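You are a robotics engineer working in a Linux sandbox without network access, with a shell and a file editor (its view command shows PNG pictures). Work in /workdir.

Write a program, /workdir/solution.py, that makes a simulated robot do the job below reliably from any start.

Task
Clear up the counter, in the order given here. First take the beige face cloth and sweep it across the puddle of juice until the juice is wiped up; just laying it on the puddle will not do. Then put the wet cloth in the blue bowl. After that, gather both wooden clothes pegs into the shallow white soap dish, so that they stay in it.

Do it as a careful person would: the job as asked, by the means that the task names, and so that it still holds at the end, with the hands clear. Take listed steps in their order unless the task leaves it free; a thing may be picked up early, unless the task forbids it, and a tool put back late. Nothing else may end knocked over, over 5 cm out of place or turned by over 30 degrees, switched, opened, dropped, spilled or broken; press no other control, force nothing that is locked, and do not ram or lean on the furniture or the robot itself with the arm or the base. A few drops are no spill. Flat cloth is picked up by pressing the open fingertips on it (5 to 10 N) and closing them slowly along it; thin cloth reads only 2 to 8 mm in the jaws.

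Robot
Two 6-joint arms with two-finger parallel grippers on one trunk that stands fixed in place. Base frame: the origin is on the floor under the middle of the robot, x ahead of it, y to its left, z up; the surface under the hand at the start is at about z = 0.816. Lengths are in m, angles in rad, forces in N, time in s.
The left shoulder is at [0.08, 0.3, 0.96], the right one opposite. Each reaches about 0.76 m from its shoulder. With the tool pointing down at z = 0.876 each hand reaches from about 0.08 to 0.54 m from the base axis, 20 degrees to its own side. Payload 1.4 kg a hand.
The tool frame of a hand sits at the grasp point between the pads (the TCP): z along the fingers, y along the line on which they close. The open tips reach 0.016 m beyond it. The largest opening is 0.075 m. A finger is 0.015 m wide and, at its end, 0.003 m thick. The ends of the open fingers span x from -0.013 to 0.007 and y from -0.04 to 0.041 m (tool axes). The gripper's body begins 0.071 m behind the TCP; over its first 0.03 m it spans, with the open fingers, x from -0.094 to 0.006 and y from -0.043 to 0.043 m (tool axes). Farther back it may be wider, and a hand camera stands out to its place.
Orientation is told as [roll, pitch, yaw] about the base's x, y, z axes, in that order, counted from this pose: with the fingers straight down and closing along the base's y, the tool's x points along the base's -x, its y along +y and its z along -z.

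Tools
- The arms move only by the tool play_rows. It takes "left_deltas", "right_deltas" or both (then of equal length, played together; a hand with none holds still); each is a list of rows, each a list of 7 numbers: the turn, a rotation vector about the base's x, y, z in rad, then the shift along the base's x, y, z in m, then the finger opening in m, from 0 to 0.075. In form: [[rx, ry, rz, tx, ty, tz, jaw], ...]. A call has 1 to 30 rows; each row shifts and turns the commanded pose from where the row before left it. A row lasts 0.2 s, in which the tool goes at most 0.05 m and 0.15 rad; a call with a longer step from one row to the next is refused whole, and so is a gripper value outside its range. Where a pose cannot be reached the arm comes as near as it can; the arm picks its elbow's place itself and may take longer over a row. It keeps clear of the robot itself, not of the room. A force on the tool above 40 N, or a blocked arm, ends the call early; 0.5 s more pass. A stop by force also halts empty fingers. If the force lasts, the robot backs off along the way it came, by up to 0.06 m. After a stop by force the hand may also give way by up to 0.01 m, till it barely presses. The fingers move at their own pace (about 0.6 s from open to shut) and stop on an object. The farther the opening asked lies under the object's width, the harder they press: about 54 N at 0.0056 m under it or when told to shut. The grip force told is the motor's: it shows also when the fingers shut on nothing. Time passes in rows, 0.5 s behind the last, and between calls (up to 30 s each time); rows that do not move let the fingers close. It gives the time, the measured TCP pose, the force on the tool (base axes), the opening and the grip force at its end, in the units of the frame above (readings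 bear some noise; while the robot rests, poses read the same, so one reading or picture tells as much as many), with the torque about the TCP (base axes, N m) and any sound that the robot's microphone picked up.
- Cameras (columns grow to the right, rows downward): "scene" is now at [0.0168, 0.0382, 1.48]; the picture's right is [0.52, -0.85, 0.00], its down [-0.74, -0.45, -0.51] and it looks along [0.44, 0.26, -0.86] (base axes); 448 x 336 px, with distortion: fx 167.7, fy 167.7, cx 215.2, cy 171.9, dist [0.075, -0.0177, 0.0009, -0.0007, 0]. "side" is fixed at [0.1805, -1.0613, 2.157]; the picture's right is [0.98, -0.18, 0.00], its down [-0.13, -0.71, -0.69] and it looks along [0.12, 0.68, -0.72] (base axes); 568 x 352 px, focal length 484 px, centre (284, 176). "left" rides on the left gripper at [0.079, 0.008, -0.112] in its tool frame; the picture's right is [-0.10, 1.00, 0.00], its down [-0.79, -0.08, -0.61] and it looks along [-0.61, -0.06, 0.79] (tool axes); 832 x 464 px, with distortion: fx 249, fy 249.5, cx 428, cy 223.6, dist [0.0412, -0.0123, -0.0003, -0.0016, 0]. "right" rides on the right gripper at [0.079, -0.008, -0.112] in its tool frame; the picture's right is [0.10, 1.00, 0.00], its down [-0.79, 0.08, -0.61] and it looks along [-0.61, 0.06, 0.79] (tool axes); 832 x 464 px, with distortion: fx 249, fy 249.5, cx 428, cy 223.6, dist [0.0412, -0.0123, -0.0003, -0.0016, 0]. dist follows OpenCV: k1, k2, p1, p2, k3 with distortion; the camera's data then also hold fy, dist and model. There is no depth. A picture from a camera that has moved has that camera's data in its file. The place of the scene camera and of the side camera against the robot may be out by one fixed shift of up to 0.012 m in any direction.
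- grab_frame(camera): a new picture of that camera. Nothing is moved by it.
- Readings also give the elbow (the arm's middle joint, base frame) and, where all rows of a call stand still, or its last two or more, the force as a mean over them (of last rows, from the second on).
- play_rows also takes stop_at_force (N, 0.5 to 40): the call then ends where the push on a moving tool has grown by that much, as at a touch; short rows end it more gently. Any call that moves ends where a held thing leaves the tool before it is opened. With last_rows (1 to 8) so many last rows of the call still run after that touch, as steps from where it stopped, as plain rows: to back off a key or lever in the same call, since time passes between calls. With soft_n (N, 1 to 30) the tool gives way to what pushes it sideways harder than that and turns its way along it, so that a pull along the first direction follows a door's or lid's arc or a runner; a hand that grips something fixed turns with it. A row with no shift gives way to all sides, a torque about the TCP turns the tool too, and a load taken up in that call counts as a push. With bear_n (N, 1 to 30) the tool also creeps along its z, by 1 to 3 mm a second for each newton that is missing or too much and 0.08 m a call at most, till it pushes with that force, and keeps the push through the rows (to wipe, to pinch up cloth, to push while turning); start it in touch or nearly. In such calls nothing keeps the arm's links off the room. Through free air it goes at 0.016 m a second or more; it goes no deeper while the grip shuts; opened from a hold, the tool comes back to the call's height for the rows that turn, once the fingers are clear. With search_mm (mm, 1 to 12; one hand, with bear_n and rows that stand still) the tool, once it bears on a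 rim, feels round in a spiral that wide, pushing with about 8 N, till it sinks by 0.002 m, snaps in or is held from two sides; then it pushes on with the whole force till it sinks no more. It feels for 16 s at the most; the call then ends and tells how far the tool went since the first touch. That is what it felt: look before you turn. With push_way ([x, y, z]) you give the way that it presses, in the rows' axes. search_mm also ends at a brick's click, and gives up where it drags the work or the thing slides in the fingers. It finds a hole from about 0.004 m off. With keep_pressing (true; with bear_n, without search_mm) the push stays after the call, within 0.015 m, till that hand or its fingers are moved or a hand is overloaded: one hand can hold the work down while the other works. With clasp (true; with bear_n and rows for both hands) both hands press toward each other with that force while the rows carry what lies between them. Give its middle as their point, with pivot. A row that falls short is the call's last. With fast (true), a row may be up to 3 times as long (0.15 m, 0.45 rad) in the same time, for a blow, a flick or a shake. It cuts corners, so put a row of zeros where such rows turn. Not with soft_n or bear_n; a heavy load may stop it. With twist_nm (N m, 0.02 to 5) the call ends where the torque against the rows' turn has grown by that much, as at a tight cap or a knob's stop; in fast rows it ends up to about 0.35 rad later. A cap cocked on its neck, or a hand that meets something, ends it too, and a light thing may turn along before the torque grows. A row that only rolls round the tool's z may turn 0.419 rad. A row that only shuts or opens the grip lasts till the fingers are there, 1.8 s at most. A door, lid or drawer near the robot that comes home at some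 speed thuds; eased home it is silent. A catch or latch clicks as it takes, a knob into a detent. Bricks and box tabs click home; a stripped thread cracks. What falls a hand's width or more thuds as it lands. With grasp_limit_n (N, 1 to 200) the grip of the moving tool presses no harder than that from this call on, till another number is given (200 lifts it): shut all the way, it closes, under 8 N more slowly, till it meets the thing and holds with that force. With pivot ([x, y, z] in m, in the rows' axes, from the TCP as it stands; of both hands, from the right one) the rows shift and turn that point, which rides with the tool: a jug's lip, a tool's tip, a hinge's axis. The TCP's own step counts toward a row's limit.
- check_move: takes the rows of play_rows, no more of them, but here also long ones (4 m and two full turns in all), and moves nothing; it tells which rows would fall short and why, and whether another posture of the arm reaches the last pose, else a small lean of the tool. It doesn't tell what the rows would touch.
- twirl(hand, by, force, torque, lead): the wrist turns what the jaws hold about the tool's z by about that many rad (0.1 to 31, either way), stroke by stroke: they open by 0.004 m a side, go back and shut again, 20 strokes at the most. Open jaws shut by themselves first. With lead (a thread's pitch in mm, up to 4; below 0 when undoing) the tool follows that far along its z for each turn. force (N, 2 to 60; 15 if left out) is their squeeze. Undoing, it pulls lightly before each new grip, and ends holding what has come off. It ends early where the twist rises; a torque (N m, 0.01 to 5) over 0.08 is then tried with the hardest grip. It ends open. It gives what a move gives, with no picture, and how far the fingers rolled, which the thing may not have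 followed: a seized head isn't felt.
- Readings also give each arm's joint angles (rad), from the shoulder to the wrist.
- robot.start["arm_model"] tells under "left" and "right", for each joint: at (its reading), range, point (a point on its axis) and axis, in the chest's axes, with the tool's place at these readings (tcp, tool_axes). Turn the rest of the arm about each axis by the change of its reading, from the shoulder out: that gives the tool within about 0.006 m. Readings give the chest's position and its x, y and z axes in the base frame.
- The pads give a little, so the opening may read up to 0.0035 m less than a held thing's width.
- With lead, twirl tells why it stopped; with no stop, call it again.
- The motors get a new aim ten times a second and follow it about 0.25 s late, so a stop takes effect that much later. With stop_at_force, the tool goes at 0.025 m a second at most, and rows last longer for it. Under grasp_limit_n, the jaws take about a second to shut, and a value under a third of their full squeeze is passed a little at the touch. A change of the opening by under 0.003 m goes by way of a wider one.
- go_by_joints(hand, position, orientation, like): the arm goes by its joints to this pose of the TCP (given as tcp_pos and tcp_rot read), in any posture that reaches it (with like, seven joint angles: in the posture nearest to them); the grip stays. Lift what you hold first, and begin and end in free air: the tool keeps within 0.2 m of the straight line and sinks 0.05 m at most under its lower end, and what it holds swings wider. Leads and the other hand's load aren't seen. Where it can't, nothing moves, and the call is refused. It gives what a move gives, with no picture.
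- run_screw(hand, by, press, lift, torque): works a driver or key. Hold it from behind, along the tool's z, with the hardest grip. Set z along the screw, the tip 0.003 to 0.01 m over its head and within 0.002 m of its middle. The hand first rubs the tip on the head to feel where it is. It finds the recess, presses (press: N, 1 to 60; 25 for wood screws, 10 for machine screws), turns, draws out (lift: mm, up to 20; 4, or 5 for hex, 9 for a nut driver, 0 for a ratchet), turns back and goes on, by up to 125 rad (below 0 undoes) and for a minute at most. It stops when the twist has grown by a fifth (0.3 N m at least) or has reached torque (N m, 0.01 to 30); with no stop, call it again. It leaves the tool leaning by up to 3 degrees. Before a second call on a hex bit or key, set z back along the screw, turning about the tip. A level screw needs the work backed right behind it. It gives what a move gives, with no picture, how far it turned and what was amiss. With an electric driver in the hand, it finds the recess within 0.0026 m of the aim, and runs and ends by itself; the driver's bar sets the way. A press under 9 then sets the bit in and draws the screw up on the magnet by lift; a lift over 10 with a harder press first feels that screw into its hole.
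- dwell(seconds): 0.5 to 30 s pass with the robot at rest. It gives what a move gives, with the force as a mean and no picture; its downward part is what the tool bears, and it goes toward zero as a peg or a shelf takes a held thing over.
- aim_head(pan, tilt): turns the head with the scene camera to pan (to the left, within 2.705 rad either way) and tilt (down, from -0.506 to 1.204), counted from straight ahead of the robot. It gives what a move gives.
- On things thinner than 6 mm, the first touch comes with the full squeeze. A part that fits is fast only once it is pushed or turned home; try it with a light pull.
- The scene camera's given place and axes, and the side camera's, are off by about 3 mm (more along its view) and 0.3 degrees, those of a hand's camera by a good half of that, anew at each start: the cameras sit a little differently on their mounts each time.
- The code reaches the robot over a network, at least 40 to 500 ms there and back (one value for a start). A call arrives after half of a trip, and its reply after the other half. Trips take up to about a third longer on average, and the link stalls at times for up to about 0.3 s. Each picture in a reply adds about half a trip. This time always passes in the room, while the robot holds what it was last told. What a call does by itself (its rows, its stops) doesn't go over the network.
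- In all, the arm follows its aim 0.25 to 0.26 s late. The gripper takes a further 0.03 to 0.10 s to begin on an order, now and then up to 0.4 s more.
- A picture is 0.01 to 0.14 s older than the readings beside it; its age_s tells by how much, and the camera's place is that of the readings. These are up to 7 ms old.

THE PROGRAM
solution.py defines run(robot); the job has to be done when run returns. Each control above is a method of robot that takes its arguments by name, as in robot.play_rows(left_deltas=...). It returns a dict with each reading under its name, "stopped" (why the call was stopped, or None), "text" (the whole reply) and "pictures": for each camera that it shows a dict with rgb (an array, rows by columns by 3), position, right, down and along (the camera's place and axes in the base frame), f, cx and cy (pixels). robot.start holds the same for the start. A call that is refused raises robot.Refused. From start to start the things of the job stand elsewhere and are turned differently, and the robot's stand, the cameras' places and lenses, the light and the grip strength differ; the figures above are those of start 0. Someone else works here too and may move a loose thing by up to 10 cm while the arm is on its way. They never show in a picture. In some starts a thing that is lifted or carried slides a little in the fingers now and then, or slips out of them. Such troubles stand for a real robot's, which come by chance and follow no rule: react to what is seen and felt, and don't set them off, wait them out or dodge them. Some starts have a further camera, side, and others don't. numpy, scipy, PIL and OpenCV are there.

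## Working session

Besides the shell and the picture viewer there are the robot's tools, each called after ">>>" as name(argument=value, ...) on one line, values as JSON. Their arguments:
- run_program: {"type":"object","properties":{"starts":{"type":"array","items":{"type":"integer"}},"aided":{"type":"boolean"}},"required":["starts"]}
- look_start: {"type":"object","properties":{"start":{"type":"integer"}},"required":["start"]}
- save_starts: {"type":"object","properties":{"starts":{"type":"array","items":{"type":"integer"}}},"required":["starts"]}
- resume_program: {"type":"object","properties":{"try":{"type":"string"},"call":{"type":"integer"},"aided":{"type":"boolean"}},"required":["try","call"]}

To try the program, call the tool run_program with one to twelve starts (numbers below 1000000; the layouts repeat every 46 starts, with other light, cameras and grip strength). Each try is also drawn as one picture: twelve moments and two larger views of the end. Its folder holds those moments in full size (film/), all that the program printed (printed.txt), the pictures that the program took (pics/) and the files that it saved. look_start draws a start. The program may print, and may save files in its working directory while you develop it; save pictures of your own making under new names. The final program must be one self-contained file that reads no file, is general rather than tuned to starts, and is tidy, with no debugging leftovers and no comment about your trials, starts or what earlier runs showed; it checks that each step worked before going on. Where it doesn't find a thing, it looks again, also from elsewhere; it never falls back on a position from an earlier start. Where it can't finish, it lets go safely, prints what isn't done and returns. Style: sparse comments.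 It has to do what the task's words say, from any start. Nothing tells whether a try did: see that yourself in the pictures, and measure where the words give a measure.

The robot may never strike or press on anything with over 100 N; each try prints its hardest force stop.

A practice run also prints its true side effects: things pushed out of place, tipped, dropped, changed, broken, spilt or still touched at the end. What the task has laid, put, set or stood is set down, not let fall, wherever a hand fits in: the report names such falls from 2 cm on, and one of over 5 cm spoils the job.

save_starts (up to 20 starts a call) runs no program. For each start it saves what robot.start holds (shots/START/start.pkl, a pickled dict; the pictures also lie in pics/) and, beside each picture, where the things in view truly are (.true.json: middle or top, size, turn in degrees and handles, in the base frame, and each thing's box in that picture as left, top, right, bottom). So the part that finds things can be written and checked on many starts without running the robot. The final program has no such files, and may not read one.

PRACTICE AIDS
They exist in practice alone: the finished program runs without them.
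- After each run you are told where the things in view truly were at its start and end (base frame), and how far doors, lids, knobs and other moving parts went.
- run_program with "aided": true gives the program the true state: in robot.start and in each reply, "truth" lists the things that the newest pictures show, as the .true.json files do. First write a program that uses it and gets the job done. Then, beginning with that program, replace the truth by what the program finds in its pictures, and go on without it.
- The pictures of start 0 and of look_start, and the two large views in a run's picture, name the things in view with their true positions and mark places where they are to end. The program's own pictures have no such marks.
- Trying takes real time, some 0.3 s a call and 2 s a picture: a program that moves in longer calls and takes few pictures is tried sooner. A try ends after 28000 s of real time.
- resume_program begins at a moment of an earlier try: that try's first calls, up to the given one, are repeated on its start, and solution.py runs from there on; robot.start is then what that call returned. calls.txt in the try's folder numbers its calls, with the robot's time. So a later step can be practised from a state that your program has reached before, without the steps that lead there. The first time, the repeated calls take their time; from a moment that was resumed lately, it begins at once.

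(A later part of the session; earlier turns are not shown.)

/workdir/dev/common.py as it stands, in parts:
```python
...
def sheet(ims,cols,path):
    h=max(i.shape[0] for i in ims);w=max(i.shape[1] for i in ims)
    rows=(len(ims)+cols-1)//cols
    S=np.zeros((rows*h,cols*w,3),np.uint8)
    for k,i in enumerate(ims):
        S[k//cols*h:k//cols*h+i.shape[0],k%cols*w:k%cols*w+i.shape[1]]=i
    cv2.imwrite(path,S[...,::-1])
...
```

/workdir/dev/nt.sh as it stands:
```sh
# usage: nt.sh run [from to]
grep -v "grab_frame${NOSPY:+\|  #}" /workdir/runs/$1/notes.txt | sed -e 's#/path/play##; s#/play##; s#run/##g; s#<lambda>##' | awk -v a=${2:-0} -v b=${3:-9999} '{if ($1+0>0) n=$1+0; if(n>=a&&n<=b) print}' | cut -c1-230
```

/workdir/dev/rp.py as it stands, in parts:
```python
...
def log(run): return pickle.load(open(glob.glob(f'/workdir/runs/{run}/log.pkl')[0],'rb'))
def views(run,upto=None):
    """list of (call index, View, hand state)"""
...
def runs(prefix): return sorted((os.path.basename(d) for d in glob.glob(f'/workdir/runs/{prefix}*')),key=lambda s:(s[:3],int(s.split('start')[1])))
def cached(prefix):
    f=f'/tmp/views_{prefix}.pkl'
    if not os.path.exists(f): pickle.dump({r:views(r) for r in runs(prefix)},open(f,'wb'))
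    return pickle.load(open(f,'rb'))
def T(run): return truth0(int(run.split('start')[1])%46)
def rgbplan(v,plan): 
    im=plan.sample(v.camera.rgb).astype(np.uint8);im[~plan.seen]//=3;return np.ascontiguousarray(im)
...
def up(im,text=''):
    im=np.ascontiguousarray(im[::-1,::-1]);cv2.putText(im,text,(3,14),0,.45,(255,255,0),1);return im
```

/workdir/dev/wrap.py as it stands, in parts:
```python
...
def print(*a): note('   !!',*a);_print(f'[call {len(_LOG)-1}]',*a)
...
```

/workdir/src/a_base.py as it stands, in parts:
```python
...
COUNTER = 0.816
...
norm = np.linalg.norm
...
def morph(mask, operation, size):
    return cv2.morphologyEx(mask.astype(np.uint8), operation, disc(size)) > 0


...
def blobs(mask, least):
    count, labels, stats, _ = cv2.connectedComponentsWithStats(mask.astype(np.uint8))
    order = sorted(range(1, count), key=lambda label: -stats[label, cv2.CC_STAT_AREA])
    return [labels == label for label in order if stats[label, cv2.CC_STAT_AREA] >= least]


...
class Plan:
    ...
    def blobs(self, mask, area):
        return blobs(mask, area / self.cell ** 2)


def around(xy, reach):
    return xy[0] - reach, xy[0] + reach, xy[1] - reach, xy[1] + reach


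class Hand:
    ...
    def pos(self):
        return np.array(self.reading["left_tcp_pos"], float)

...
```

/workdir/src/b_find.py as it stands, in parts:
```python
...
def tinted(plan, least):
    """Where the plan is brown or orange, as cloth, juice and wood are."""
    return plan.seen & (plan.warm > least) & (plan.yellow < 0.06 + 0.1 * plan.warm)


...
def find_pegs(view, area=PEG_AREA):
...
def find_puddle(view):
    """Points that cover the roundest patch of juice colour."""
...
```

```bash
cd /workdir; sed -i 's/cut -c1-230/cut -c1-${W:-200}/' dev/nt.sh; for r in 49 52 70; do echo == $r; grep -h '#\|!!' runs/014_start$r/notes.txt | grep -v 'dish\|find_bowl' | cut -c1-150 | uniq | head -44; done; NOSPY=1 sh dev/nt.sh 014_start52 7 22
```

```text
== 49
   # find_pegs [[0.407, 0.195, 1.14], [0.426, -0.002, 2.035]]
   # find_pegs [[0.724, 0.069, 2.932], [0.727, 0.088, 3.037], [0.407, 0.195, 1.137], [0.425, -0.001, 2.028]]
   # find_pegs []
   # in bowl 0 0
   # still_lies True
   # find_pegs []
   # find_juice (47, np.float64(1.0))
   # find_pegs []
   # find_juice (0, np.float64(1.0))
   # sideways_hang [0.001, 0.002]
   # find_pegs [[0.407, 0.197, 1.137], [0.426, 0.0, 2.028]]
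   # find_pegs [[0.722, 0.068, 2.932], [0.728, 0.086, 3.037], [0.406, 0.196, 1.135], [0.424, -0.0, 2.028]]
   # in bowl 4265 1.0
   # find_juice (0, np.float64(0.16))
   # find_juice (0, np.float64(1.0))
   # find_pegs [[0.407, 0.197, 1.138], [0.426, 0.0, 2.03]]
   # find_pegs [[0.724, 0.068, 2.932], [0.727, 0.089, 3.037], [0.406, 0.196, 1.134], [0.425, 0.0, 2.025]]
   # find_pegs [[0.449, 0.143, 1.662]]
   !! Setback: a peg is not where it was
   # find_pegs [[0.447, 0.146, 1.669], [0.425, -0.001, 2.025]]
   # find_pegs [[0.723, 0.068, 2.932], [0.729, 0.086, 3.037], [0.447, 0.147, 1.663], [0.425, -0.0, 2.027]]
   # find_pegs [[0.428, -0.001, 2.026]]
   # find_pegs [[0.47, 0.403, 1.698], [0.447, 0.146, 1.671]]
   # find_pegs [[0.722, 0.069, 2.932], [0.732, 0.087, 3.037], [0.466, 0.403, 1.692], [0.447, 0.147, 1.666]]
   !! Setback: a peg can't be gripped where it lies
   # find_pegs [[0.47, 0.405, 1.704], [0.448, 0.148, 1.673]]
   # find_pegs [[0.724, 0.088, 3.037], [0.725, 0.07, 2.932], [0.466, 0.404, 1.69], [0.447, 0.148, 1.665]]
   !! Setback: a peg can't be gripped where it lies
   # find_pegs [[0.469, 0.405, 1.705], [0.448, 0.148, 1.68]]
   # find_pegs [[0.724, 0.09, 3.037], [0.728, 0.068, 2.932], [0.466, 0.403, 1.69], [0.447, 0.148, 1.667]]
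   # find_pegs [[0.451, 0.148, 1.656]]
   # find_pegs []
   # find_pegs [[0.721, 0.088, 3.037], [0.722, 0.069, 2.932]]
   !! Setback: a peg can't be gripped where it lies
   # find_pegs []
   # find_pegs [[0.724, 0.07, 2.932], [0.727, 0.089, 3.037]]
   !! Setback: a peg can't be gripped where it lies
   # find_pegs []
   # find_pegs [[0.72, 0.088, 3.037], [0.728, 0.066, 2.932]]
   !! Setback: a peg can't be gripped where it lies
   # find_pegs []
   # find_pegs [[0.719, 0.07, 2.932], [0.725, 0.088, 3.037]]
   !! Setback: a peg can't be gripped where it lies
   # find_pegs []
== 52
   # find_pegs [[0.466, 0.16, 1.522], [0.4, 0.216, 1.539]]
   # find_pegs [[0.726, 0.088, 3.037], [0.727, 0.069, 2.932], [0.465, 0.159, 1.523]]
   # find_pegs []
   # in bowl 0 0
   # still_lies True
   !! Setback: the fingers shut without the cloth
   # find_pegs [[0.465, 0.158, 1.523], [0.4, 0.214, 1.529]]
   # find_pegs [[0.719, 0.09, 3.037], [0.72, 0.071, 2.932], [0.465, 0.159, 1.529]]
   # find_pegs []
   # in bowl 0 0
   # still_lies True
   # find_pegs []
   # find_juice (0, np.float64(0.82))
   # find_pegs []
   # find_juice (0, np.float64(0.55))
   # sideways_hang [0.006, 0.008]
   # find_pegs [[0.452, 0.164, 1.559], [0.4, 0.217, 1.529]]
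   # find_pegs [[0.72, 0.072, 2.932], [0.726, 0.091, 3.037], [0.451, 0.163, 1.56]]
   # in bowl 3440 1.0
   # find_juice (0, np.float64(0.23))
   # find_juice (0, np.float64(1.0))
   # find_pegs [[0.451, 0.164, 1.564], [0.4, 0.217, 1.534]]
   # find_pegs [[0.721, 0.071, 2.932], [0.724, 0.089, 3.037], [0.451, 0.163, 1.56]]
   # find_pegs [[0.401, 0.221, 1.536]]
   # find_pegs [[0.514, 0.374, 2.141], [0.452, 0.162, 1.563]]
   # find_pegs [[0.727, 0.089, 3.037], [0.728, 0.07, 2.932], [0.511, 0.373, 2.142], [0.452, 0.162, 1.562]]
   !! Setback: a peg can't be gripped where it lies
   # find_pegs [[0.514, 0.376, 2.143], [0.452, 0.163, 1.569]]
   # find_pegs [[0.72, 0.09, 3.037], [0.729, 0.069, 2.932], [0.511, 0.373, 2.139], [0.452, 0.162, 1.563]]
   !! Setback: a peg can't be gripped where it lies
   # find_pegs [[0.513, 0.375, 2.146], [0.452, 0.162, 1.559]]
   # find_pegs [[0.726, 0.069, 2.932], [0.73, 0.088, 3.037], [0.511, 0.373, 2.138], [0.452, 0.162, 1.564]]
   # find_pegs [[0.453, 0.168, 1.565]]
   # find_pegs [[0.557, 0.389, 2.009], [0.519, 0.374, 2.181]]
   # find_pegs [[0.725, 0.069, 2.932], [0.729, 0.089, 3.037], [0.554, 0.387, 1.993], [0.516, 0.374, 2.181]]
   # find_pegs [[0.557, 0.389, 2.007], [0.519, 0.375, 2.189]]
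   # find_pegs [[0.723, 0.089, 3.037], [0.724, 0.07, 2.932], [0.554, 0.387, 1.993], [0.515, 0.373, 2.182]]
   # in bowl 3505 1.0
   # find_juice (0, np.float64(0.22))
   # find_juice (0, np.float64(1.0))
== 70
   # find_pegs [[0.472, 0.273, 1.776], [0.401, 0.135, 1.712]]
   # find_pegs [[0.473, 0.273, 1.773], [0.401, 0.134, 1.708]]
   # find_pegs []
   # in bowl 0 0
   # still_lies True
   # find_pegs []
   # find_juice (313, np.float64(0.98))
   # find_pegs []
   # find_juice (20, np.float64(1.0))
   # find_pegs []
   # find_juice (0, np.float64(1.0))
   # sideways_hang [0.009, 0.018]
   # find_pegs [[0.448, 0.278, 1.316], [0.4, 0.137, 1.711]]
   # find_pegs [[0.448, 0.276, 1.313], [0.4, 0.135, 1.706]]
   # in bowl 4177 1.0
   # find_juice (0, np.float64(0.4))
   # find_juice (0, np.float64(1.0))
   # find_pegs [[0.448, 0.277, 1.315], [0.4, 0.136, 1.712]]
   # find_pegs [[0.448, 0.276, 1.314], [0.4, 0.135, 1.707]]
   # find_pegs [[0.447, 0.282, 1.321]]
   # find_pegs [[0.569, 0.428, 1.58], [0.4, 0.134, 1.71]]
   # find_pegs [[0.568, 0.43, 1.588], [0.401, 0.134, 1.708]]
   # find_pegs [[0.394, 0.13, 1.696]]
   # find_pegs []
   # find_pegs [[0.567, 0.432, 1.61], [0.599, 0.418, 1.586]]
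   # find_pegs []
   # find_pegs [[0.567, 0.431, 1.609], [0.599, 0.417, 1.579]]
   # in bowl 4181 1.0
   # find_juice (0, np.float64(0.42))
   # find_juice (0, np.float64(1.0))
8 24.7 pinch_on_counter/travel/follow [0.6408, 0.2702, 0.9194] [  1. -40.  19.] F [2.0, -0.6, 3.9] jaw 0.0595 0.1 
10 27.4 pinch/move/follow [0.6673, 0.2686, 0.8545] [  2. -39.  18.] F [-11.5, 1.3, -0.3] jaw 0.0595 0.1 
11 29.2 pinch_on_counter/pinch/shift [0.6707, 0.2685, 0.8312] [  1. -39.  19.] F [-8.7, 1.3, 1.4] jaw 0.0595 0.0 
12 32.0 pinch_on_counter/pinch/set_jaw [0.671, 0.2678, 0.83] [  1. -39.  19.] F [-4.2, 0.4, 0.1] jaw 0.0002 42.9 
   !! Setback: the fingers shut without the cloth
13 33.3 attempt/let_go/set_jaw [0.6709, 0.2681, 0.8299] [  1. -39.  19.] F [-1.2, 0.8, 1.1] jaw 0.0146 0.0 
14 36.2 let_go/move/follow [0.6698, 0.2681, 0.9483] [ -2. -45.  21.] F [12.3, -1.0, 1.8] jaw 0.0146 0.1 
15 39.9 look_from/travel/follow [0.3238, 0.219, 1.0407] [  2. -11.   2.] F [3.1, -1.1, 2.3] jaw 0.0146 0.0 
16 41.1 survey/look_from/set_jaw [0.3227, 0.2188, 1.0399] [  2. -10.   2.] F [3.6, -0.5, 2.1] jaw 0.0001 43.9 
18 46.7 look_from/travel/follow [0.3886, 0.2, 1.0811] [  1. -20.   2.] F [-5.7, 2.7, -7.2] jaw 0.0001 43.5 
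20 53.6 look_from/travel/follow [0.486, 0.2996, 1.0325] [  1. -26.   2.] F [-8.2, -0.8, -4.1] jaw 0.0001 43.9 
22 60.8 pinch_on_counter/travel/follow [0.6404, 0.2694, 0.9181] [  1. -40.  19.] F [-1.0, 1.0, 2.2] jaw 0.0602 0.1 
```

View /workdir/runs/014_start52/film.png

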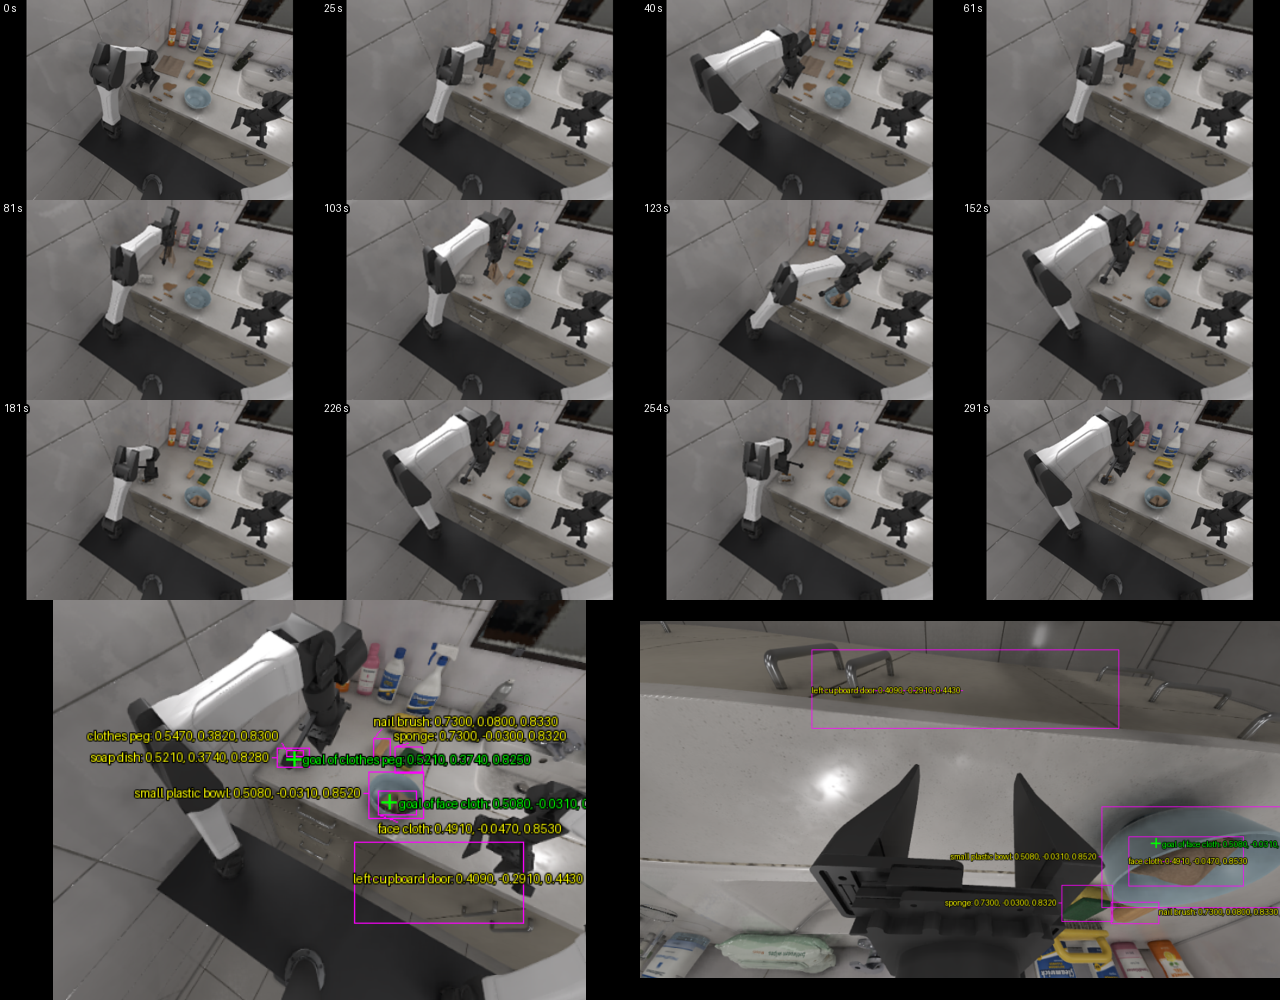

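```bash
cd /workdir/dev && cat > tr.py <<'E'
# tracking lag: tr.py prefix pattern
from rp import *
import re
for r in runs(sys.argv[1]):
    L=log(r);N={int(l.split()[0]):l.split()[2] for l in open(f'/workdir/runs/{r}/notes.txt') if l[0].isdigit() and 'grab' not in l}
    tgt=np.array(L[0][2]['left_tcp_pos'])
    for i,(n,k,rep) in enumerate(L):
        if n=='play_rows':
            tgt=tgt+np.sum(k['left_deltas'],0)[3:6];pos=np.array(rep['left_tcp_pos'])
            if rep['stopped'] or 'out of reach' in rep['text']: tgt=pos
            if re.search(sys.argv[2],N.get(i,'')): print(r[9:],i,N[i][-26:],'z%.4f'%(pos[2]-COUNTER),'lag',((pos-tgt)*1e3).round().astype(int),'F',rep['left_wrist_force'],'el %.2f'%rep['left_joint angles'][3],'jaw',rep['left_opening'],rep['left_finger_force'])
E
python3 tr.py 014 'pinch/(move|shift|set_jaw|settle)'
cat > t12.py <<'E'
from rp import *
ims=[]
for r in runs('014'):
    vs=views(r);d=np.array(T(r)['soap dish'][0]['centre'][:2])
    for v in vs[-2:]:
        plan=v.plan(0.005,around(d,.09),0.0007);im=rgbplan(v,plan);m=tinted(plan,.24);im[m&~morph(m,cv2.MORPH_ERODE,3)]=(255,0,0)
        ims.append(up(im,r[4:]+' '+str(v.call)))
sheet(ims,6,'a.png')
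E
python3 t12.py
```

```text
49 10 pinch/move/follow/play z0.0382 lag [-3  1  3] F [-15.7, 0.9, 0.0] el 0.78 jaw 0.0602 0.0
49 11 n_counter/pinch/shift/play z0.0171 lag [ 1  1 10] F [6.7, 0.4, 1.9] el 0.84 jaw 0.0602 0.0
49 12 counter/pinch/set_jaw/play z0.0168 lag [ 4  0 10] F [-6.2, 0.4, 1.4] el 0.85 jaw 0.0036 57.6
49 13 n_counter/pinch/shift/play z0.0310 lag [-2  0 -6] F [1.2, 0.5, -0.7] el 0.77 jaw 0.0036 58.1
52 10 pinch/move/follow/play z0.0385 lag [-3  0  4] F [-11.5, 1.3, -0.3] el 0.79 jaw 0.0595 0.1
52 11 n_counter/pinch/shift/play z0.0152 lag [0 0 9] F [-8.7, 1.3, 1.4] el 0.85 jaw 0.0595 0.0
52 12 counter/pinch/set_jaw/play z0.0140 lag [ 1 -1  7] F [-4.2, 0.4, 0.1] el 0.85 jaw 0.0002 42.9
52 24 pinch/move/follow/play z0.0404 lag [-3 -2  6] F [3.6, -0.3, -0.4] el 0.79 jaw 0.0602 0.0
52 25 pinch/settle/shift/play z0.0346 lag [-3 -3  6] F [-6.9, 0.6, 1.8] el 0.77 jaw 0.0602 0.1
52 26 n_counter/pinch/shift/play z0.0126 lag [ 2 -3 12] F [0.1, -0.2, 1.5] el 0.83 jaw 0.0602 0.0
52 27 counter/pinch/set_jaw/play z0.0107 lag [ 6 -3 10] F [-4.3, 1.3, 0.8] el 0.82 jaw 0.0038 57.3
52 28 n_counter/pinch/shift/play z0.0186 lag [ -2  -2 -12] F [1.4, -0.5, -1.4] el 0.75 jaw 0.0038 56.9
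53 10 pinch/move/follow/play z0.0395 lag [-3 -2  5] F [-16.5, -1.6, -0.7] el 0.74 jaw 0.0594 0.1
53 11 pinch/settle/shift/play z0.0351 lag [-2 -1  5] F [-9.7, -0.5, -1.3] el 0.70 jaw 0.0594 0.2
53 12 n_counter/pinch/shift/play z0.0193 lag [ 4 -1 17] F [0.4, -0.5, 1.8] el 0.76 jaw 0.0594 0.1
53 13 counter/pinch/set_jaw/play z0.0216 lag [10  0 19] F [-2.7, -0.1, 1.7] el 0.76 jaw 0.0076 9.0
53 14 n_counter/pinch/shift/play z0.0343 lag [ 1 -1  2] F [-4.9, -0.5, -0.9] el 0.67 jaw 0.0076 8.8
58 10 pinch/move/follow/play z0.0387 lag [-1 -1  3] F [-7.1, -1.4, -0.3] el 0.84 jaw 0.06 0.0
58 11 n_counter/pinch/shift/play z0.0190 lag [ 3  0 12] F [5.8, 0.2, 2.3] el 0.91 jaw 0.06 0.0
58 12 counter/pinch/set_jaw/play z0.0187 lag [ 6 -1 11] F [-6.2, -1.6, 0.8] el 0.91 jaw 0.004 54.4
58 13 n_counter/pinch/shift/play z0.0314 lag [ 1 -2 -6] F [-1.1, 0.1, -0.1] el 0.85 jaw 0.004 54.0
61 10 pinch/move/follow/play z0.0389 lag [-2  3  4] F [-13.7, 1.1, 0.0] el 0.98 jaw 0.0602 0.1
61 11 n_counter/pinch/shift/play z0.0270 lag [ 8  3 20] F [3.0, 0.7, 3.3] el 1.01 jaw 0.0602 0.1
61 12 counter/pinch/set_jaw/play z0.0270 lag [12  2 20] F [-4.3, -0.1, 2.6] el 1.02 jaw 0.0041 55.3
61 13 n_counter/pinch/shift/play z0.0353 lag [ 0  2 -2] F [-6.1, 1.1, -1.1] el 0.97 jaw 0.0041 54.9
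70 10 pinch/move/follow/play z0.0397 lag [-2 -1  5] F [-9.9, -0.7, -1.0] el 0.83 jaw 0.0596 0.0
70 11 pinch/settle/shift/play z0.0347 lag [-1 -1  5] F [-11.0, -1.6, -0.4] el 0.80 jaw 0.0596 0.1
70 12 n_counter/pinch/shift/play z0.0261 lag [ 9 -1 24] F [1.1, 0.4, 4.1] el 0.83 jaw 0.0596 0.1
70 13 counter/pinch/set_jaw/play z0.0263 lag [12  0 24] F [-7.6, -1.2, 2.6] el 0.82 jaw 0.0075 11.6
70 14 n_counter/pinch/shift/play z0.0337 lag [ 1 -2  2] F [-16.2, -0.2, -0.7] el 0.78 jaw 0.0075 11.6
```

View /workdir/dev/a.png

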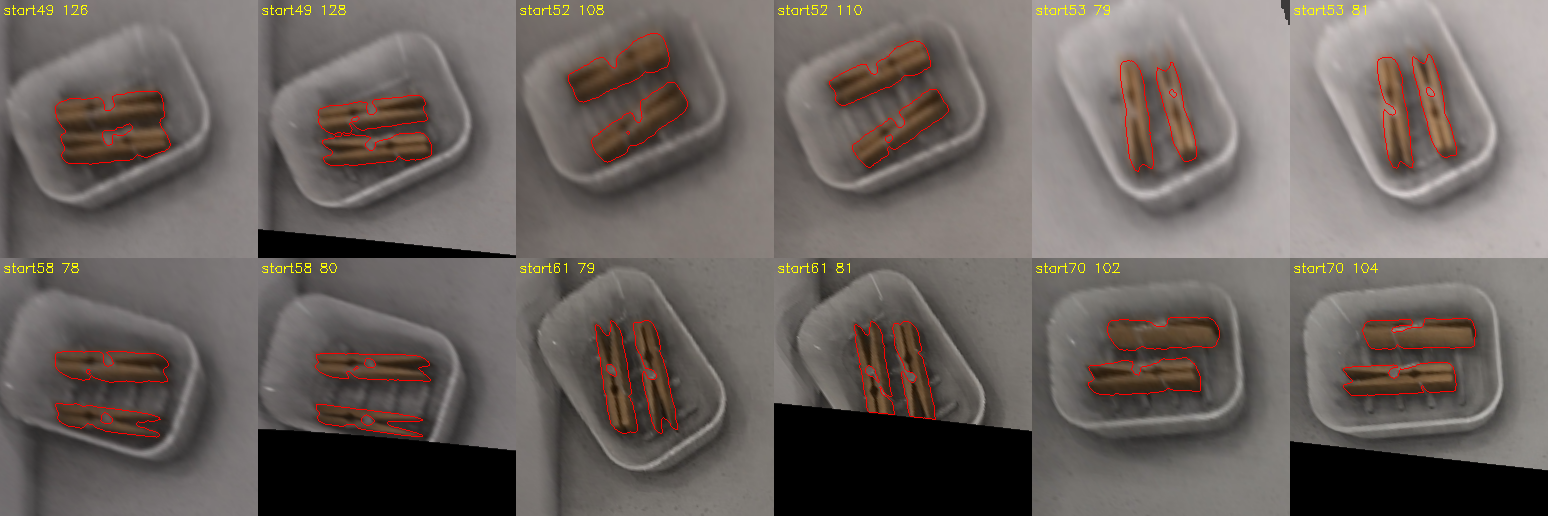

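```bash
cd /workdir/dev && python3 tr.py 014 '(pick|lay)_peg/(move|shift|settle)' | sed 's/\/play//; s/follow//' | cut -c1-100 | awk '{$3=substr($3,length($3)-13); print}' | head -90
```

```text
49 56 pick_peg/move/ z0.0420 lag [-2 -1 9] F [-3.5, 2.1, 1.9] el 1.34 jaw 0.0401 0.1
49 57 g/settle/shift z0.0337 lag [-2 -2 9] F [1.3, -2.4, 2.1] el 1.35 jaw 0.0401 0.0
49 58 pick_peg/shift z0.0161 lag [-1 -2 15] F [1.4, -0.8, 4.9] el 1.39 jaw 0.0401 0.0
49 60 pick_peg/shift z0.0442 lag [-7 -1 -7] F [0.7, -1.0, -2.7] el 1.30 jaw 0.011 58.4
49 64 lay_peg/move/ z0.0541 lag [ 1 -2 7] F [0.5, 0.6, 1.6] el 1.40 jaw 0.011 58.3
49 65 g/settle/shift z0.0468 lag [ 1 -3 6] F [-0.5, 0.1, 1.9] el 1.43 jaw 0.011 58.3
49 66 /lay_peg/shift z0.0261 lag [ 0 -3 9] F [1.2, -0.1, 2.8] el 1.48 jaw 0.011 58.3
49 68 /lay_peg/shift z0.0597 lag [-3 -3 -7] F [5.1, 0.1, -2.5] el 1.38 jaw 0.0224 0.0
49 88 pick_peg/move/ z0.0392 lag [ 1 -3 6] F [0.6, -0.1, 2.6] el 1.54 jaw 0.0401 0.1
49 89 g/settle/shift z0.0336 lag [ 0 -2 6] F [-5.1, 0.3, 1.4] el 1.56 jaw 0.0401 0.1
49 90 pick_peg/shift z0.0148 lag [ 2 -3 10] F [2.4, -0.7, 5.4] el 1.59 jaw 0.0401 0.2
49 92 pick_peg/shift z0.0468 lag [-4 -1 -8] F [2.9, -1.3, -2.1] el 1.52 jaw 0.011 57.7
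49 95 lay_peg/move/ z0.0541 lag [2 1 7] F [-1.6, -0.3, 1.9] el 1.23 jaw 0.011 58.2
49 96 g/settle/shift z0.0450 lag [1 1 4] F [0.9, 0.0, 1.5] el 1.27 jaw 0.011 58.0
49 97 /lay_peg/shift z0.0259 lag [1 1 9] F [0.4, 0.3, 2.6] el 1.32 jaw 0.011 57.8
49 99 /lay_peg/shift z0.0575 lag [-3 0 -9] F [0.9, 0.1, -1.8] el 1.21 jaw 0.0218 0.1
52 58 pick_peg/move/ z0.0384 lag [-2 -4 6] F [-0.5, -1.2, 1.0] el 1.73 jaw 0.0401 0.0
52 59 g/settle/shift z0.0315 lag [-2 -4 6] F [0.0, 0.2, 1.5] el 1.74 jaw 0.0401 0.1
52 60 pick_peg/shift z0.0162 lag [-2 -5 13] F [-0.1, -1.7, 7.9] el 1.76 jaw 0.0401 0.6
52 62 pick_peg/shift z0.0480 lag [-6 -3 -5] F [2.5, -1.4, -1.9] el 1.70 jaw 0.0113 57.5
52 65 lay_peg/move/ z0.0534 lag [-2 -5 7] F [0.2, 0.0, 2.1] el 0.97 jaw 0.0113 57.5
52 66 g/settle/shift z0.0457 lag [-2 -5 7] F [-2.7, 0.0, 1.4] el 0.97 jaw 0.0113 56.9
52 67 /lay_peg/shift z0.0256 lag [ 0 -6 11] F [-2.7, 0.0, 3.7] el 1.02 jaw 0.0113 56.9
52 69 /lay_peg/shift z0.0563 lag [-5 -5 -8] F [2.2, -0.7, -0.5] el 0.89 jaw 0.0222 0.1
52 89 pick_peg/move/ z0.0396 lag [-2 -5 7] F [-1.4, 0.1, 0.7] el 1.40 jaw 0.04 0.0
52 90 g/settle/shift z0.0327 lag [-3 -5 6] F [-3.8, 1.4, 1.9] el 1.42 jaw 0.04 0.2
52 91 pick_peg/shift z0.0158 lag [-1 -5 12] F [0.9, -1.4, 5.0] el 1.44 jaw 0.04 0.4
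52 93 pick_peg/shift z0.0464 lag [-7 -4 -7] F [-1.7, -0.3, -2.5] el 1.37 jaw 0.0107 57.2
52 97 lay_peg/move/ z0.0508 lag [-7 -4 4] F [-7.6, -0.6, -0.7] el 1.09 jaw 0.0107 56.7
52 98 g/settle/shift z0.0474 lag [-5 -6 4] F [-2.0, 0.2, -0.6] el 1.03 jaw 0.0107 57.2
52 99 /lay_peg/shift z0.0283 lag [-3 -5 9] F [-0.6, 0.2, 2.6] el 1.08 jaw 0.0107 57.9
52 101 /lay_peg/shift z0.0584 lag [ -8 -7 -11] F [-1.5, 0.3, -2.7] el 0.95 jaw 0.0222 0.0
53 42 pick_peg/move/ z0.0385 lag [3 1 5] F [-5.1, 0.3, 0.0] el 1.72 jaw 0.04 0.1
53 43 g/settle/shift z0.0346 lag [4 1 6] F [2.2, 0.5, 1.9] el 1.74 jaw 0.04 0.1
53 44 pick_peg/shift z0.0158 lag [ 4 1 12] F [1.4, 0.5, 4.5] el 1.78 jaw 0.04 0.3
53 46 pick_peg/shift z0.0472 lag [-2 0 -7] F [-3.2, -0.1, -2.0] el 1.71 jaw 0.0113 55.7
53 49 lay_peg/move/ z0.0550 lag [ 3 -4 8] F [6.8, 0.9, 1.0] el 1.09 jaw 0.0113 56.3
53 50 g/settle/shift z0.0439 lag [ 3 -4 4] F [1.9, -0.6, 2.4] el 1.14 jaw 0.0113 56.4
53 51 g/settle/shift z0.0442 lag [ 2 -3 1] F [-5.2, -0.9, -2.8] el 1.14 jaw 0.0113 55.5
53 52 g/settle/shift z0.0477 lag [ 2 -2 1] F [-5.6, -0.4, -1.4] el 1.12 jaw 0.0113 55.8
53 53 /lay_peg/shift z0.0310 lag [ 4 -2 8] F [0.3, -1.0, 1.5] el 1.17 jaw 0.0113 56.2
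53 55 /lay_peg/shift z0.0629 lag [ 0 -2 -10] F [-2.8, 0.0, -2.8] el 1.04 jaw 0.0222 0.1
53 63 pick_peg/move/ z0.0338 lag [ 2 -2 0] F [9.3, -3.0, 0.7] el 1.09 jaw 0.0401 0.0
53 64 pick_peg/shift z0.0202 lag [ 5 -2 10] F [0.4, 0.1, 1.1] el 1.14 jaw 0.0401 0.0
53 66 pick_peg/shift z0.0511 lag [ 0 -2 -9] F [-7.6, 3.3, -2.3] el 1.02 jaw 0.0111 56.0
53 69 lay_peg/move/ z0.0492 lag [ 1 -2 2] F [-1.1, 0.1, 1.5] el 1.08 jaw 0.0111 55.9
53 70 /lay_peg/shift z0.0312 lag [ 3 -1 8] F [-0.2, -0.2, 1.9] el 1.14 jaw 0.0111 55.8
53 72 /lay_peg/shift z0.0652 lag [ 0 -2 -8] F [-2.0, -1.0, -2.6] el 0.99 jaw 0.0218 0.0
58 41 pick_peg/move/ z0.0388 lag [4 4 5] F [0.3, 1.8, 2.6] el 2.10 jaw 0.0399 0.1
58 42 g/settle/shift z0.0322 lag [3 3 4] F [0.0, 1.7, 1.5] el 2.13 jaw 0.0399 0.1
58 43 pick_peg/shift z0.0141 lag [3 2 8] F [-0.1, -0.2, 5.3] el 2.18 jaw 0.0399 0.1
58 45 pick_peg/shift z0.0533 lag [-2 1 -3] F [2.3, 1.7, -2.6] el 2.09 jaw 0.011 53.9
58 48 lay_peg/move/ z0.0558 lag [3 0 8] F [-3.2, -2.3, 0.6] el 1.24 jaw 0.011 54.3
58 49 g/settle/shift z0.0459 lag [ 3 -2 7] F [1.3, -0.8, 2.5] el 1.28 jaw 0.011 54.3
58 50 /lay_peg/shift z0.0254 lag [ 5 0 10] F [0.2, 0.3, 2.3] el 1.32 jaw 0.011 54.3
58 52 /lay_peg/shift z0.0562 lag [ 2 -3 -9] F [2.2, 2.0, -2.4] el 1.23 jaw 0.0221 0.0
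58 60 pick_peg/move/ z0.0411 lag [4 0 8] F [0.5, 0.0, 3.4] el 1.84 jaw 0.0401 0.1
58 61 g/settle/shift z0.0336 lag [4 0 8] F [-0.3, -0.1, 0.3] el 1.87 jaw 0.0401 0.0
58 62 pick_peg/shift z0.0139 lag [ 5 0 12] F [0.0, 0.1, 5.1] el 1.91 jaw 0.0401 0.1
58 64 pick_peg/shift z0.0474 lag [ 0 0 -5] F [4.9, -1.6, -2.6] el 1.83 jaw 0.011 54.1
58 67 lay_peg/move/ z0.0546 lag [1 1 7] F [0.2, 0.3, 1.3] el 1.63 jaw 0.011 54.1
58 68 g/settle/shift z0.0466 lag [1 0 6] F [0.6, 0.6, 1.7] el 1.66 jaw 0.011 53.8
58 69 /lay_peg/shift z0.0234 lag [2 2 7] F [4.3, 1.1, 2.0] el 1.70 jaw 0.011 53.8
58 71 /lay_peg/shift z0.0576 lag [ 0 -1 -9] F [-0.7, 0.3, -2.0] el 1.60 jaw 0.0221 0.0
61 41 pick_peg/move/ z0.0368 lag [3 1 4] F [0.9, 0.0, 2.4] el 2.04 jaw 0.0402 0.1
61 42 g/settle/shift z0.0332 lag [2 1 4] F [-1.4, 1.1, 1.9] el 2.05 jaw 0.0402 0.0
61 43 pick_peg/shift z0.0189 lag [ 2 0 13] F [0.9, 0.6, 8.0] el 2.08 jaw 0.04 0.0
61 45 pick_peg/shift z0.0508 lag [-3 4 -5] F [0.6, 0.2, -1.9] el 2.00 jaw 0.0112 55.1
61 48 lay_peg/move/ z0.0531 lag [ 2 -1 6] F [0.6, 0.0, 2.2] el 1.74 jaw 0.0112 55.1
61 49 g/settle/shift z0.0461 lag [ 3 -1 5] F [1.3, -0.5, 1.3] el 1.75 jaw 0.0112 55.3
61 50 /lay_peg/shift z0.0279 lag [ 4 -1 11] F [2.1, -0.2, 6.7] el 1.79 jaw 0.0112 54.7
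61 52 /lay_peg/shift z0.0612 lag [-1 -2 -6] F [4.6, 0.7, -1.9] el 1.71 jaw 0.0222 0.2
61 60 pick_peg/move/ z0.0371 lag [ 4 -1 4] F [0.4, -0.5, 1.8] el 1.98 jaw 0.0401 0.1
61 61 g/settle/shift z0.0303 lag [2 0 1] F [-4.1, 0.5, 1.0] el 2.01 jaw 0.0401 0.1
61 62 g/settle/shift z0.0321 lag [0 0 1] F [-3.9, -0.4, 0.2] el 2.00 jaw 0.0401 0.1
61 63 pick_peg/shift z0.0184 lag [ 3 -1 9] F [-1.2, -0.7, 5.5] el 2.03 jaw 0.0401 0.1
61 65 pick_peg/shift z0.0539 lag [-3 1 -5] F [-2.1, 0.0, -2.3] el 1.95 jaw 0.0113 55.1
61 68 lay_peg/move/ z0.0527 lag [ 2 -2 6] F [0.4, -0.6, 1.8] el 1.74 jaw 0.0113 54.6
61 69 g/settle/shift z0.0473 lag [ 2 -1 6] F [1.0, -0.6, 1.6] el 1.76 jaw 0.0113 55.0
61 70 /lay_peg/shift z0.0299 lag [ 3 -1 12] F [-0.7, -1.6, 5.6] el 1.79 jaw 0.0113 55.5
61 72 /lay_peg/shift z0.0614 lag [-3 -1 -6] F [-2.0, -0.6, -3.0] el 1.72 jaw 0.0222 0.1
70 54 pick_peg/move/ z0.0383 lag [4 1 4] F [0.3, -0.3, 1.8] el 1.59 jaw 0.0402 0.0
70 55 g/settle/shift z0.0307 lag [2 1 1] F [1.5, -0.5, 1.7] el 1.62 jaw 0.0402 0.0
70 56 g/settle/shift z0.0310 lag [-1 1 -2] F [-1.4, -0.3, -0.5] el 1.62 jaw 0.0402 0.0
70 57 g/settle/shift z0.0364 lag [1 2 0] F [-3.8, -0.7, -0.4] el 1.60 jaw 0.0402 0.1
70 58 pick_peg/shift z0.0155 lag [4 2 5] F [-0.4, -0.5, 3.9] el 1.63 jaw 0.0402 0.1
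70 60 pick_peg/shift z0.0521 lag [-1 1 -9] F [4.0, 0.8, -2.6] el 1.54 jaw 0.0112 57.3
70 64 lay_peg/move/ z0.0396 lag [-2 -2 -8] F [11.3, -0.6, 0.1] el 0.94 jaw 0.0112 57.0
70 65 g/settle/shift z0.0501 lag [-1 -3 -6] F [-1.8, -0.5, -1.6] el 0.90 jaw 0.0112 57.0
70 66 /lay_peg/shift z0.0331 lag [ 0 -2 1] F [3.4, 0.5, 0.9] el 0.96 jaw 0.0112 56.9
```

```bash
cd /workdir/dev && cat > t13.py <<'E'
from rp import *
ims=[]
for r in runs(sys.argv[1]):
    L=open(f'/workdir/runs/{r}/notes.txt').read().split('\n')
    idx=[int(l.split()[0]) for l in L if 'grab_frame' in l and 'juice_left' in l]
    vs=views(r);pud=find_puddle(vs[2]);m=pud.mean(0)
    for v in [vs[2]]+[v for v in vs if v.call in idx]+[vs[-1]]:
        plan=v.plan(0,around(m,.1),.001);im=rgbplan(v,plan).astype(float);im=np.clip((im-im.mean(2,keepdims=True))*2+im*1.2,0,255).astype(np.uint8)
        edge=cKDTree(pud).query(plan.xy)[0]<.003;im[edge&~morph(edge,cv2.MORPH_ERODE,3)]=(0,255,0)
        ims.append(up(im,r[4:]+' '+str(v.call)))
sheet(ims,8,'a.png');print(len(ims))
E
python3 t13.py 014
```

```text
22
```

View /workdir/dev/a.png

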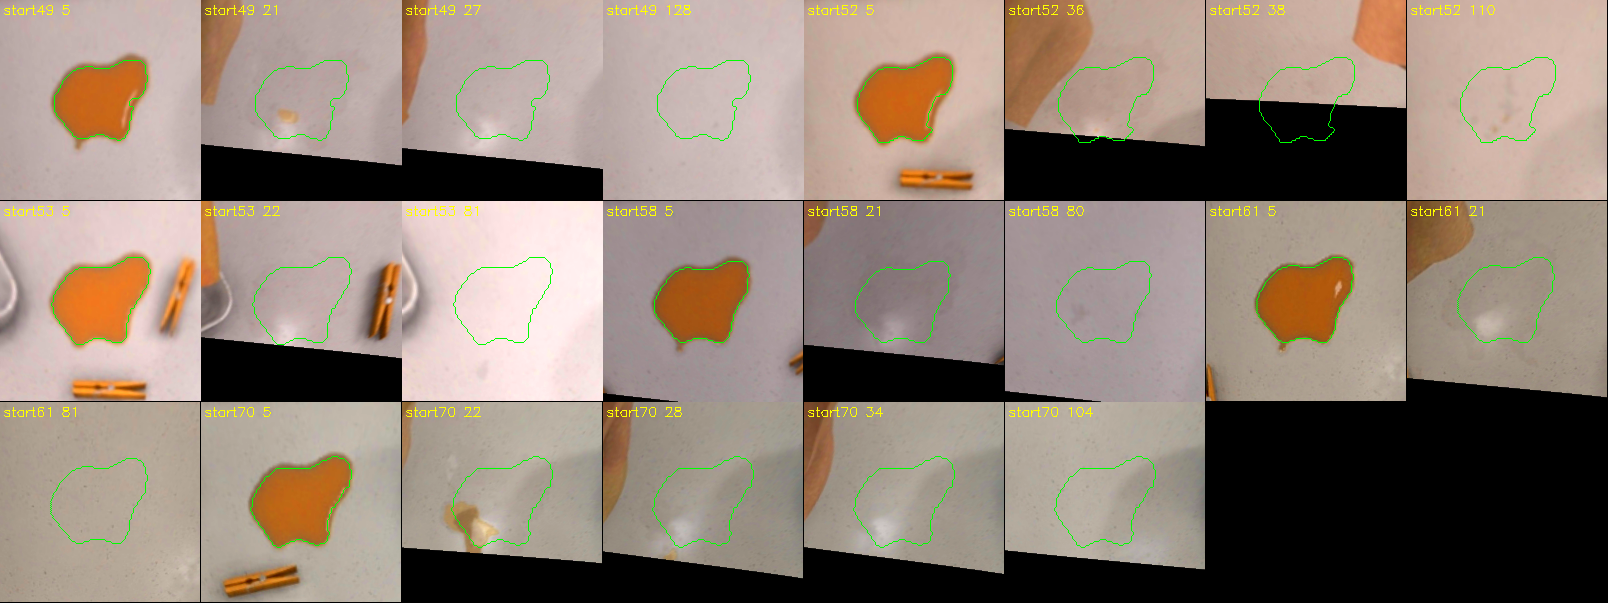

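```bash
cd /workdir/dev && cat > t14.py <<'E'
from rp import *
J=[];P=[]
for pre in ('012','014'):
  for r,vs in cached(pre).items():
    pud=find_puddle(vs[2]);pegs=find_pegs(vs[1]);m=pud.mean(0)
    for v in vs[1:3]+([x for x in vs if x.call in (21,22)] if pre=='014' else []):
        plan=v.plan(0,around(m,.2));gap=cKDTree(pud).query(plan.xy)[0];ok=plan.seen&(gap<.08)
        cw,cl=np.median(plan.warm[ok]),np.median(plan.light[ok])
        for b in plan.blobs(morph(tinted(plan,cw+.09),cv2.MORPH_OPEN,3),3e-5):
            c=plan.xy[b].mean(0);f=[np.percentile(plan.light[b],10)-cl,np.std(plan.light[b]),np.percentile(plan.warm[b],90)-cw]
            if norm(c-m)<.05 and b.sum()<2500: J.append(f);v.call>10 and print(r,v.call,b.sum(),np.round(f,2))
            elif any(norm(c-p.xy)<.03 for p in pegs) and b.sum()<800: P.append(f)
print(np.percentile(J,[0,5,50,95,100],axis=0));print(np.percentile(P,[0,5,50,95,100],axis=0))
E
python3 t14.py
```

```text
Traceback (most recent call last):
  File "/workdir/dev/t14.py", line 5, in <module>
    pud=find_puddle(vs[2]);pegs=find_pegs(vs[1]);m=pud.mean(0)
                                                   ^^^^^^^^
AttributeError: 'NoneType' object has no attribute 'mean'
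```

```bash
cd /workdir/dev && sed -i 's/pud=find_puddle(vs\[2\]);/pud=next(p for p in map(find_puddle,vs[1:]) if p is not None);/' t14.py && python3 t14.py; python3 - <<'E'
from rp import *
for pre in ('012','014'):
  for r,vs in cached(pre).items():
    print(r,[None if p is None else (len(p),*p.mean(0).round(3).tolist()) for p in map(find_puddle,vs[1:7 if pre=='012' else 4])])
E
```

```text
014_start49 21 51 [-0.1   0.05  0.18]
014_start52 21 1606 [-0.45  0.09  0.51]
014_start70 22 271 [-0.36  0.11  0.2 ]
014_start70 22 20 [0.1  0.03 0.13]
[[-0.53   0.026  0.132]
 [-0.52   0.046  0.203]
 [-0.473  0.083  0.518]
 [-0.344  0.108  0.537]
 [ 0.099  0.133  0.554]]
[[-1.233  0.156  0.47 ]
 [-1.059  0.171  0.509]
 [-0.828  0.228  0.575]
 [-0.638  0.307  0.653]
 [-0.608  0.385  0.69 ]]
012_start47 [(1338, 0.5, 0.187), None, (1310, 0.5, 0.188), (1347, 0.499, 0.188), None]
012_start49 [(1252, 0.545, 0.19), None, (1252, 0.545, 0.189), (1231, 0.545, 0.188), (1282, 0.545, 0.19)]
012_start50 [(1374, 0.501, 0.187), None, (1339, 0.498, 0.189), (2169, 0.718, 0.034), None]
012_start53 [(1305, 0.554, 0.236), None, (1358, 0.552, 0.236), (1359, 0.552, 0.234), (1390, 0.554, 0.234)]
012_start58 [(1287, 0.498, 0.29), None, (1292, 0.502, 0.285), (1201, 0.504, 0.285), None]
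012_start61 [(1365, 0.503, 0.183), None, (1275, 0.498, 0.192), (1247, 0.498, 0.193), None]
012_start62 [(1339, 0.553, 0.237), None, (1351, 0.549, 0.239), (1332, 0.55, 0.239), (1426, 0.554, 0.233)]
012_start70 [(1356, 0.555, 0.234), None, (1198, 0.556, 0.238), (1427, 0.552, 0.237), (1444, 0.553, 0.231)]
012_start78 [(1377, 0.553, 0.183), None, None, (1326, 0.553, 0.182), (1395, 0.552, 0.184)]
012_start84 [(1328, 0.506, 0.184), None, (1282, 0.503, 0.188), (1143, 0.505, 0.19), None]
012_start85 [(1294, 0.551, 0.189), None, (1327, 0.551, 0.186), (1331, 0.552, 0.188), (1312, 0.553, 0.192)]
012_start87 [(1340, 0.551, 0.235), None, None, None, (1415, 0.548, 0.232)]
014_start49 [None, (1233, 0.545, 0.19), (1269, 0.545, 0.19)]
014_start52 [None, (1241, 0.549, 0.19), (1253, 0.546, 0.186)]
014_start53 [None, (1332, 0.554, 0.236), (1415, 0.555, 0.234)]
014_start58 [(1245, 0.499, 0.291), (1285, 0.498, 0.291), None]
014_start61 [None, (1370, 0.504, 0.182), None]
014_start70 [None, (1379, 0.556, 0.234), (1471, 0.555, 0.237)]
```

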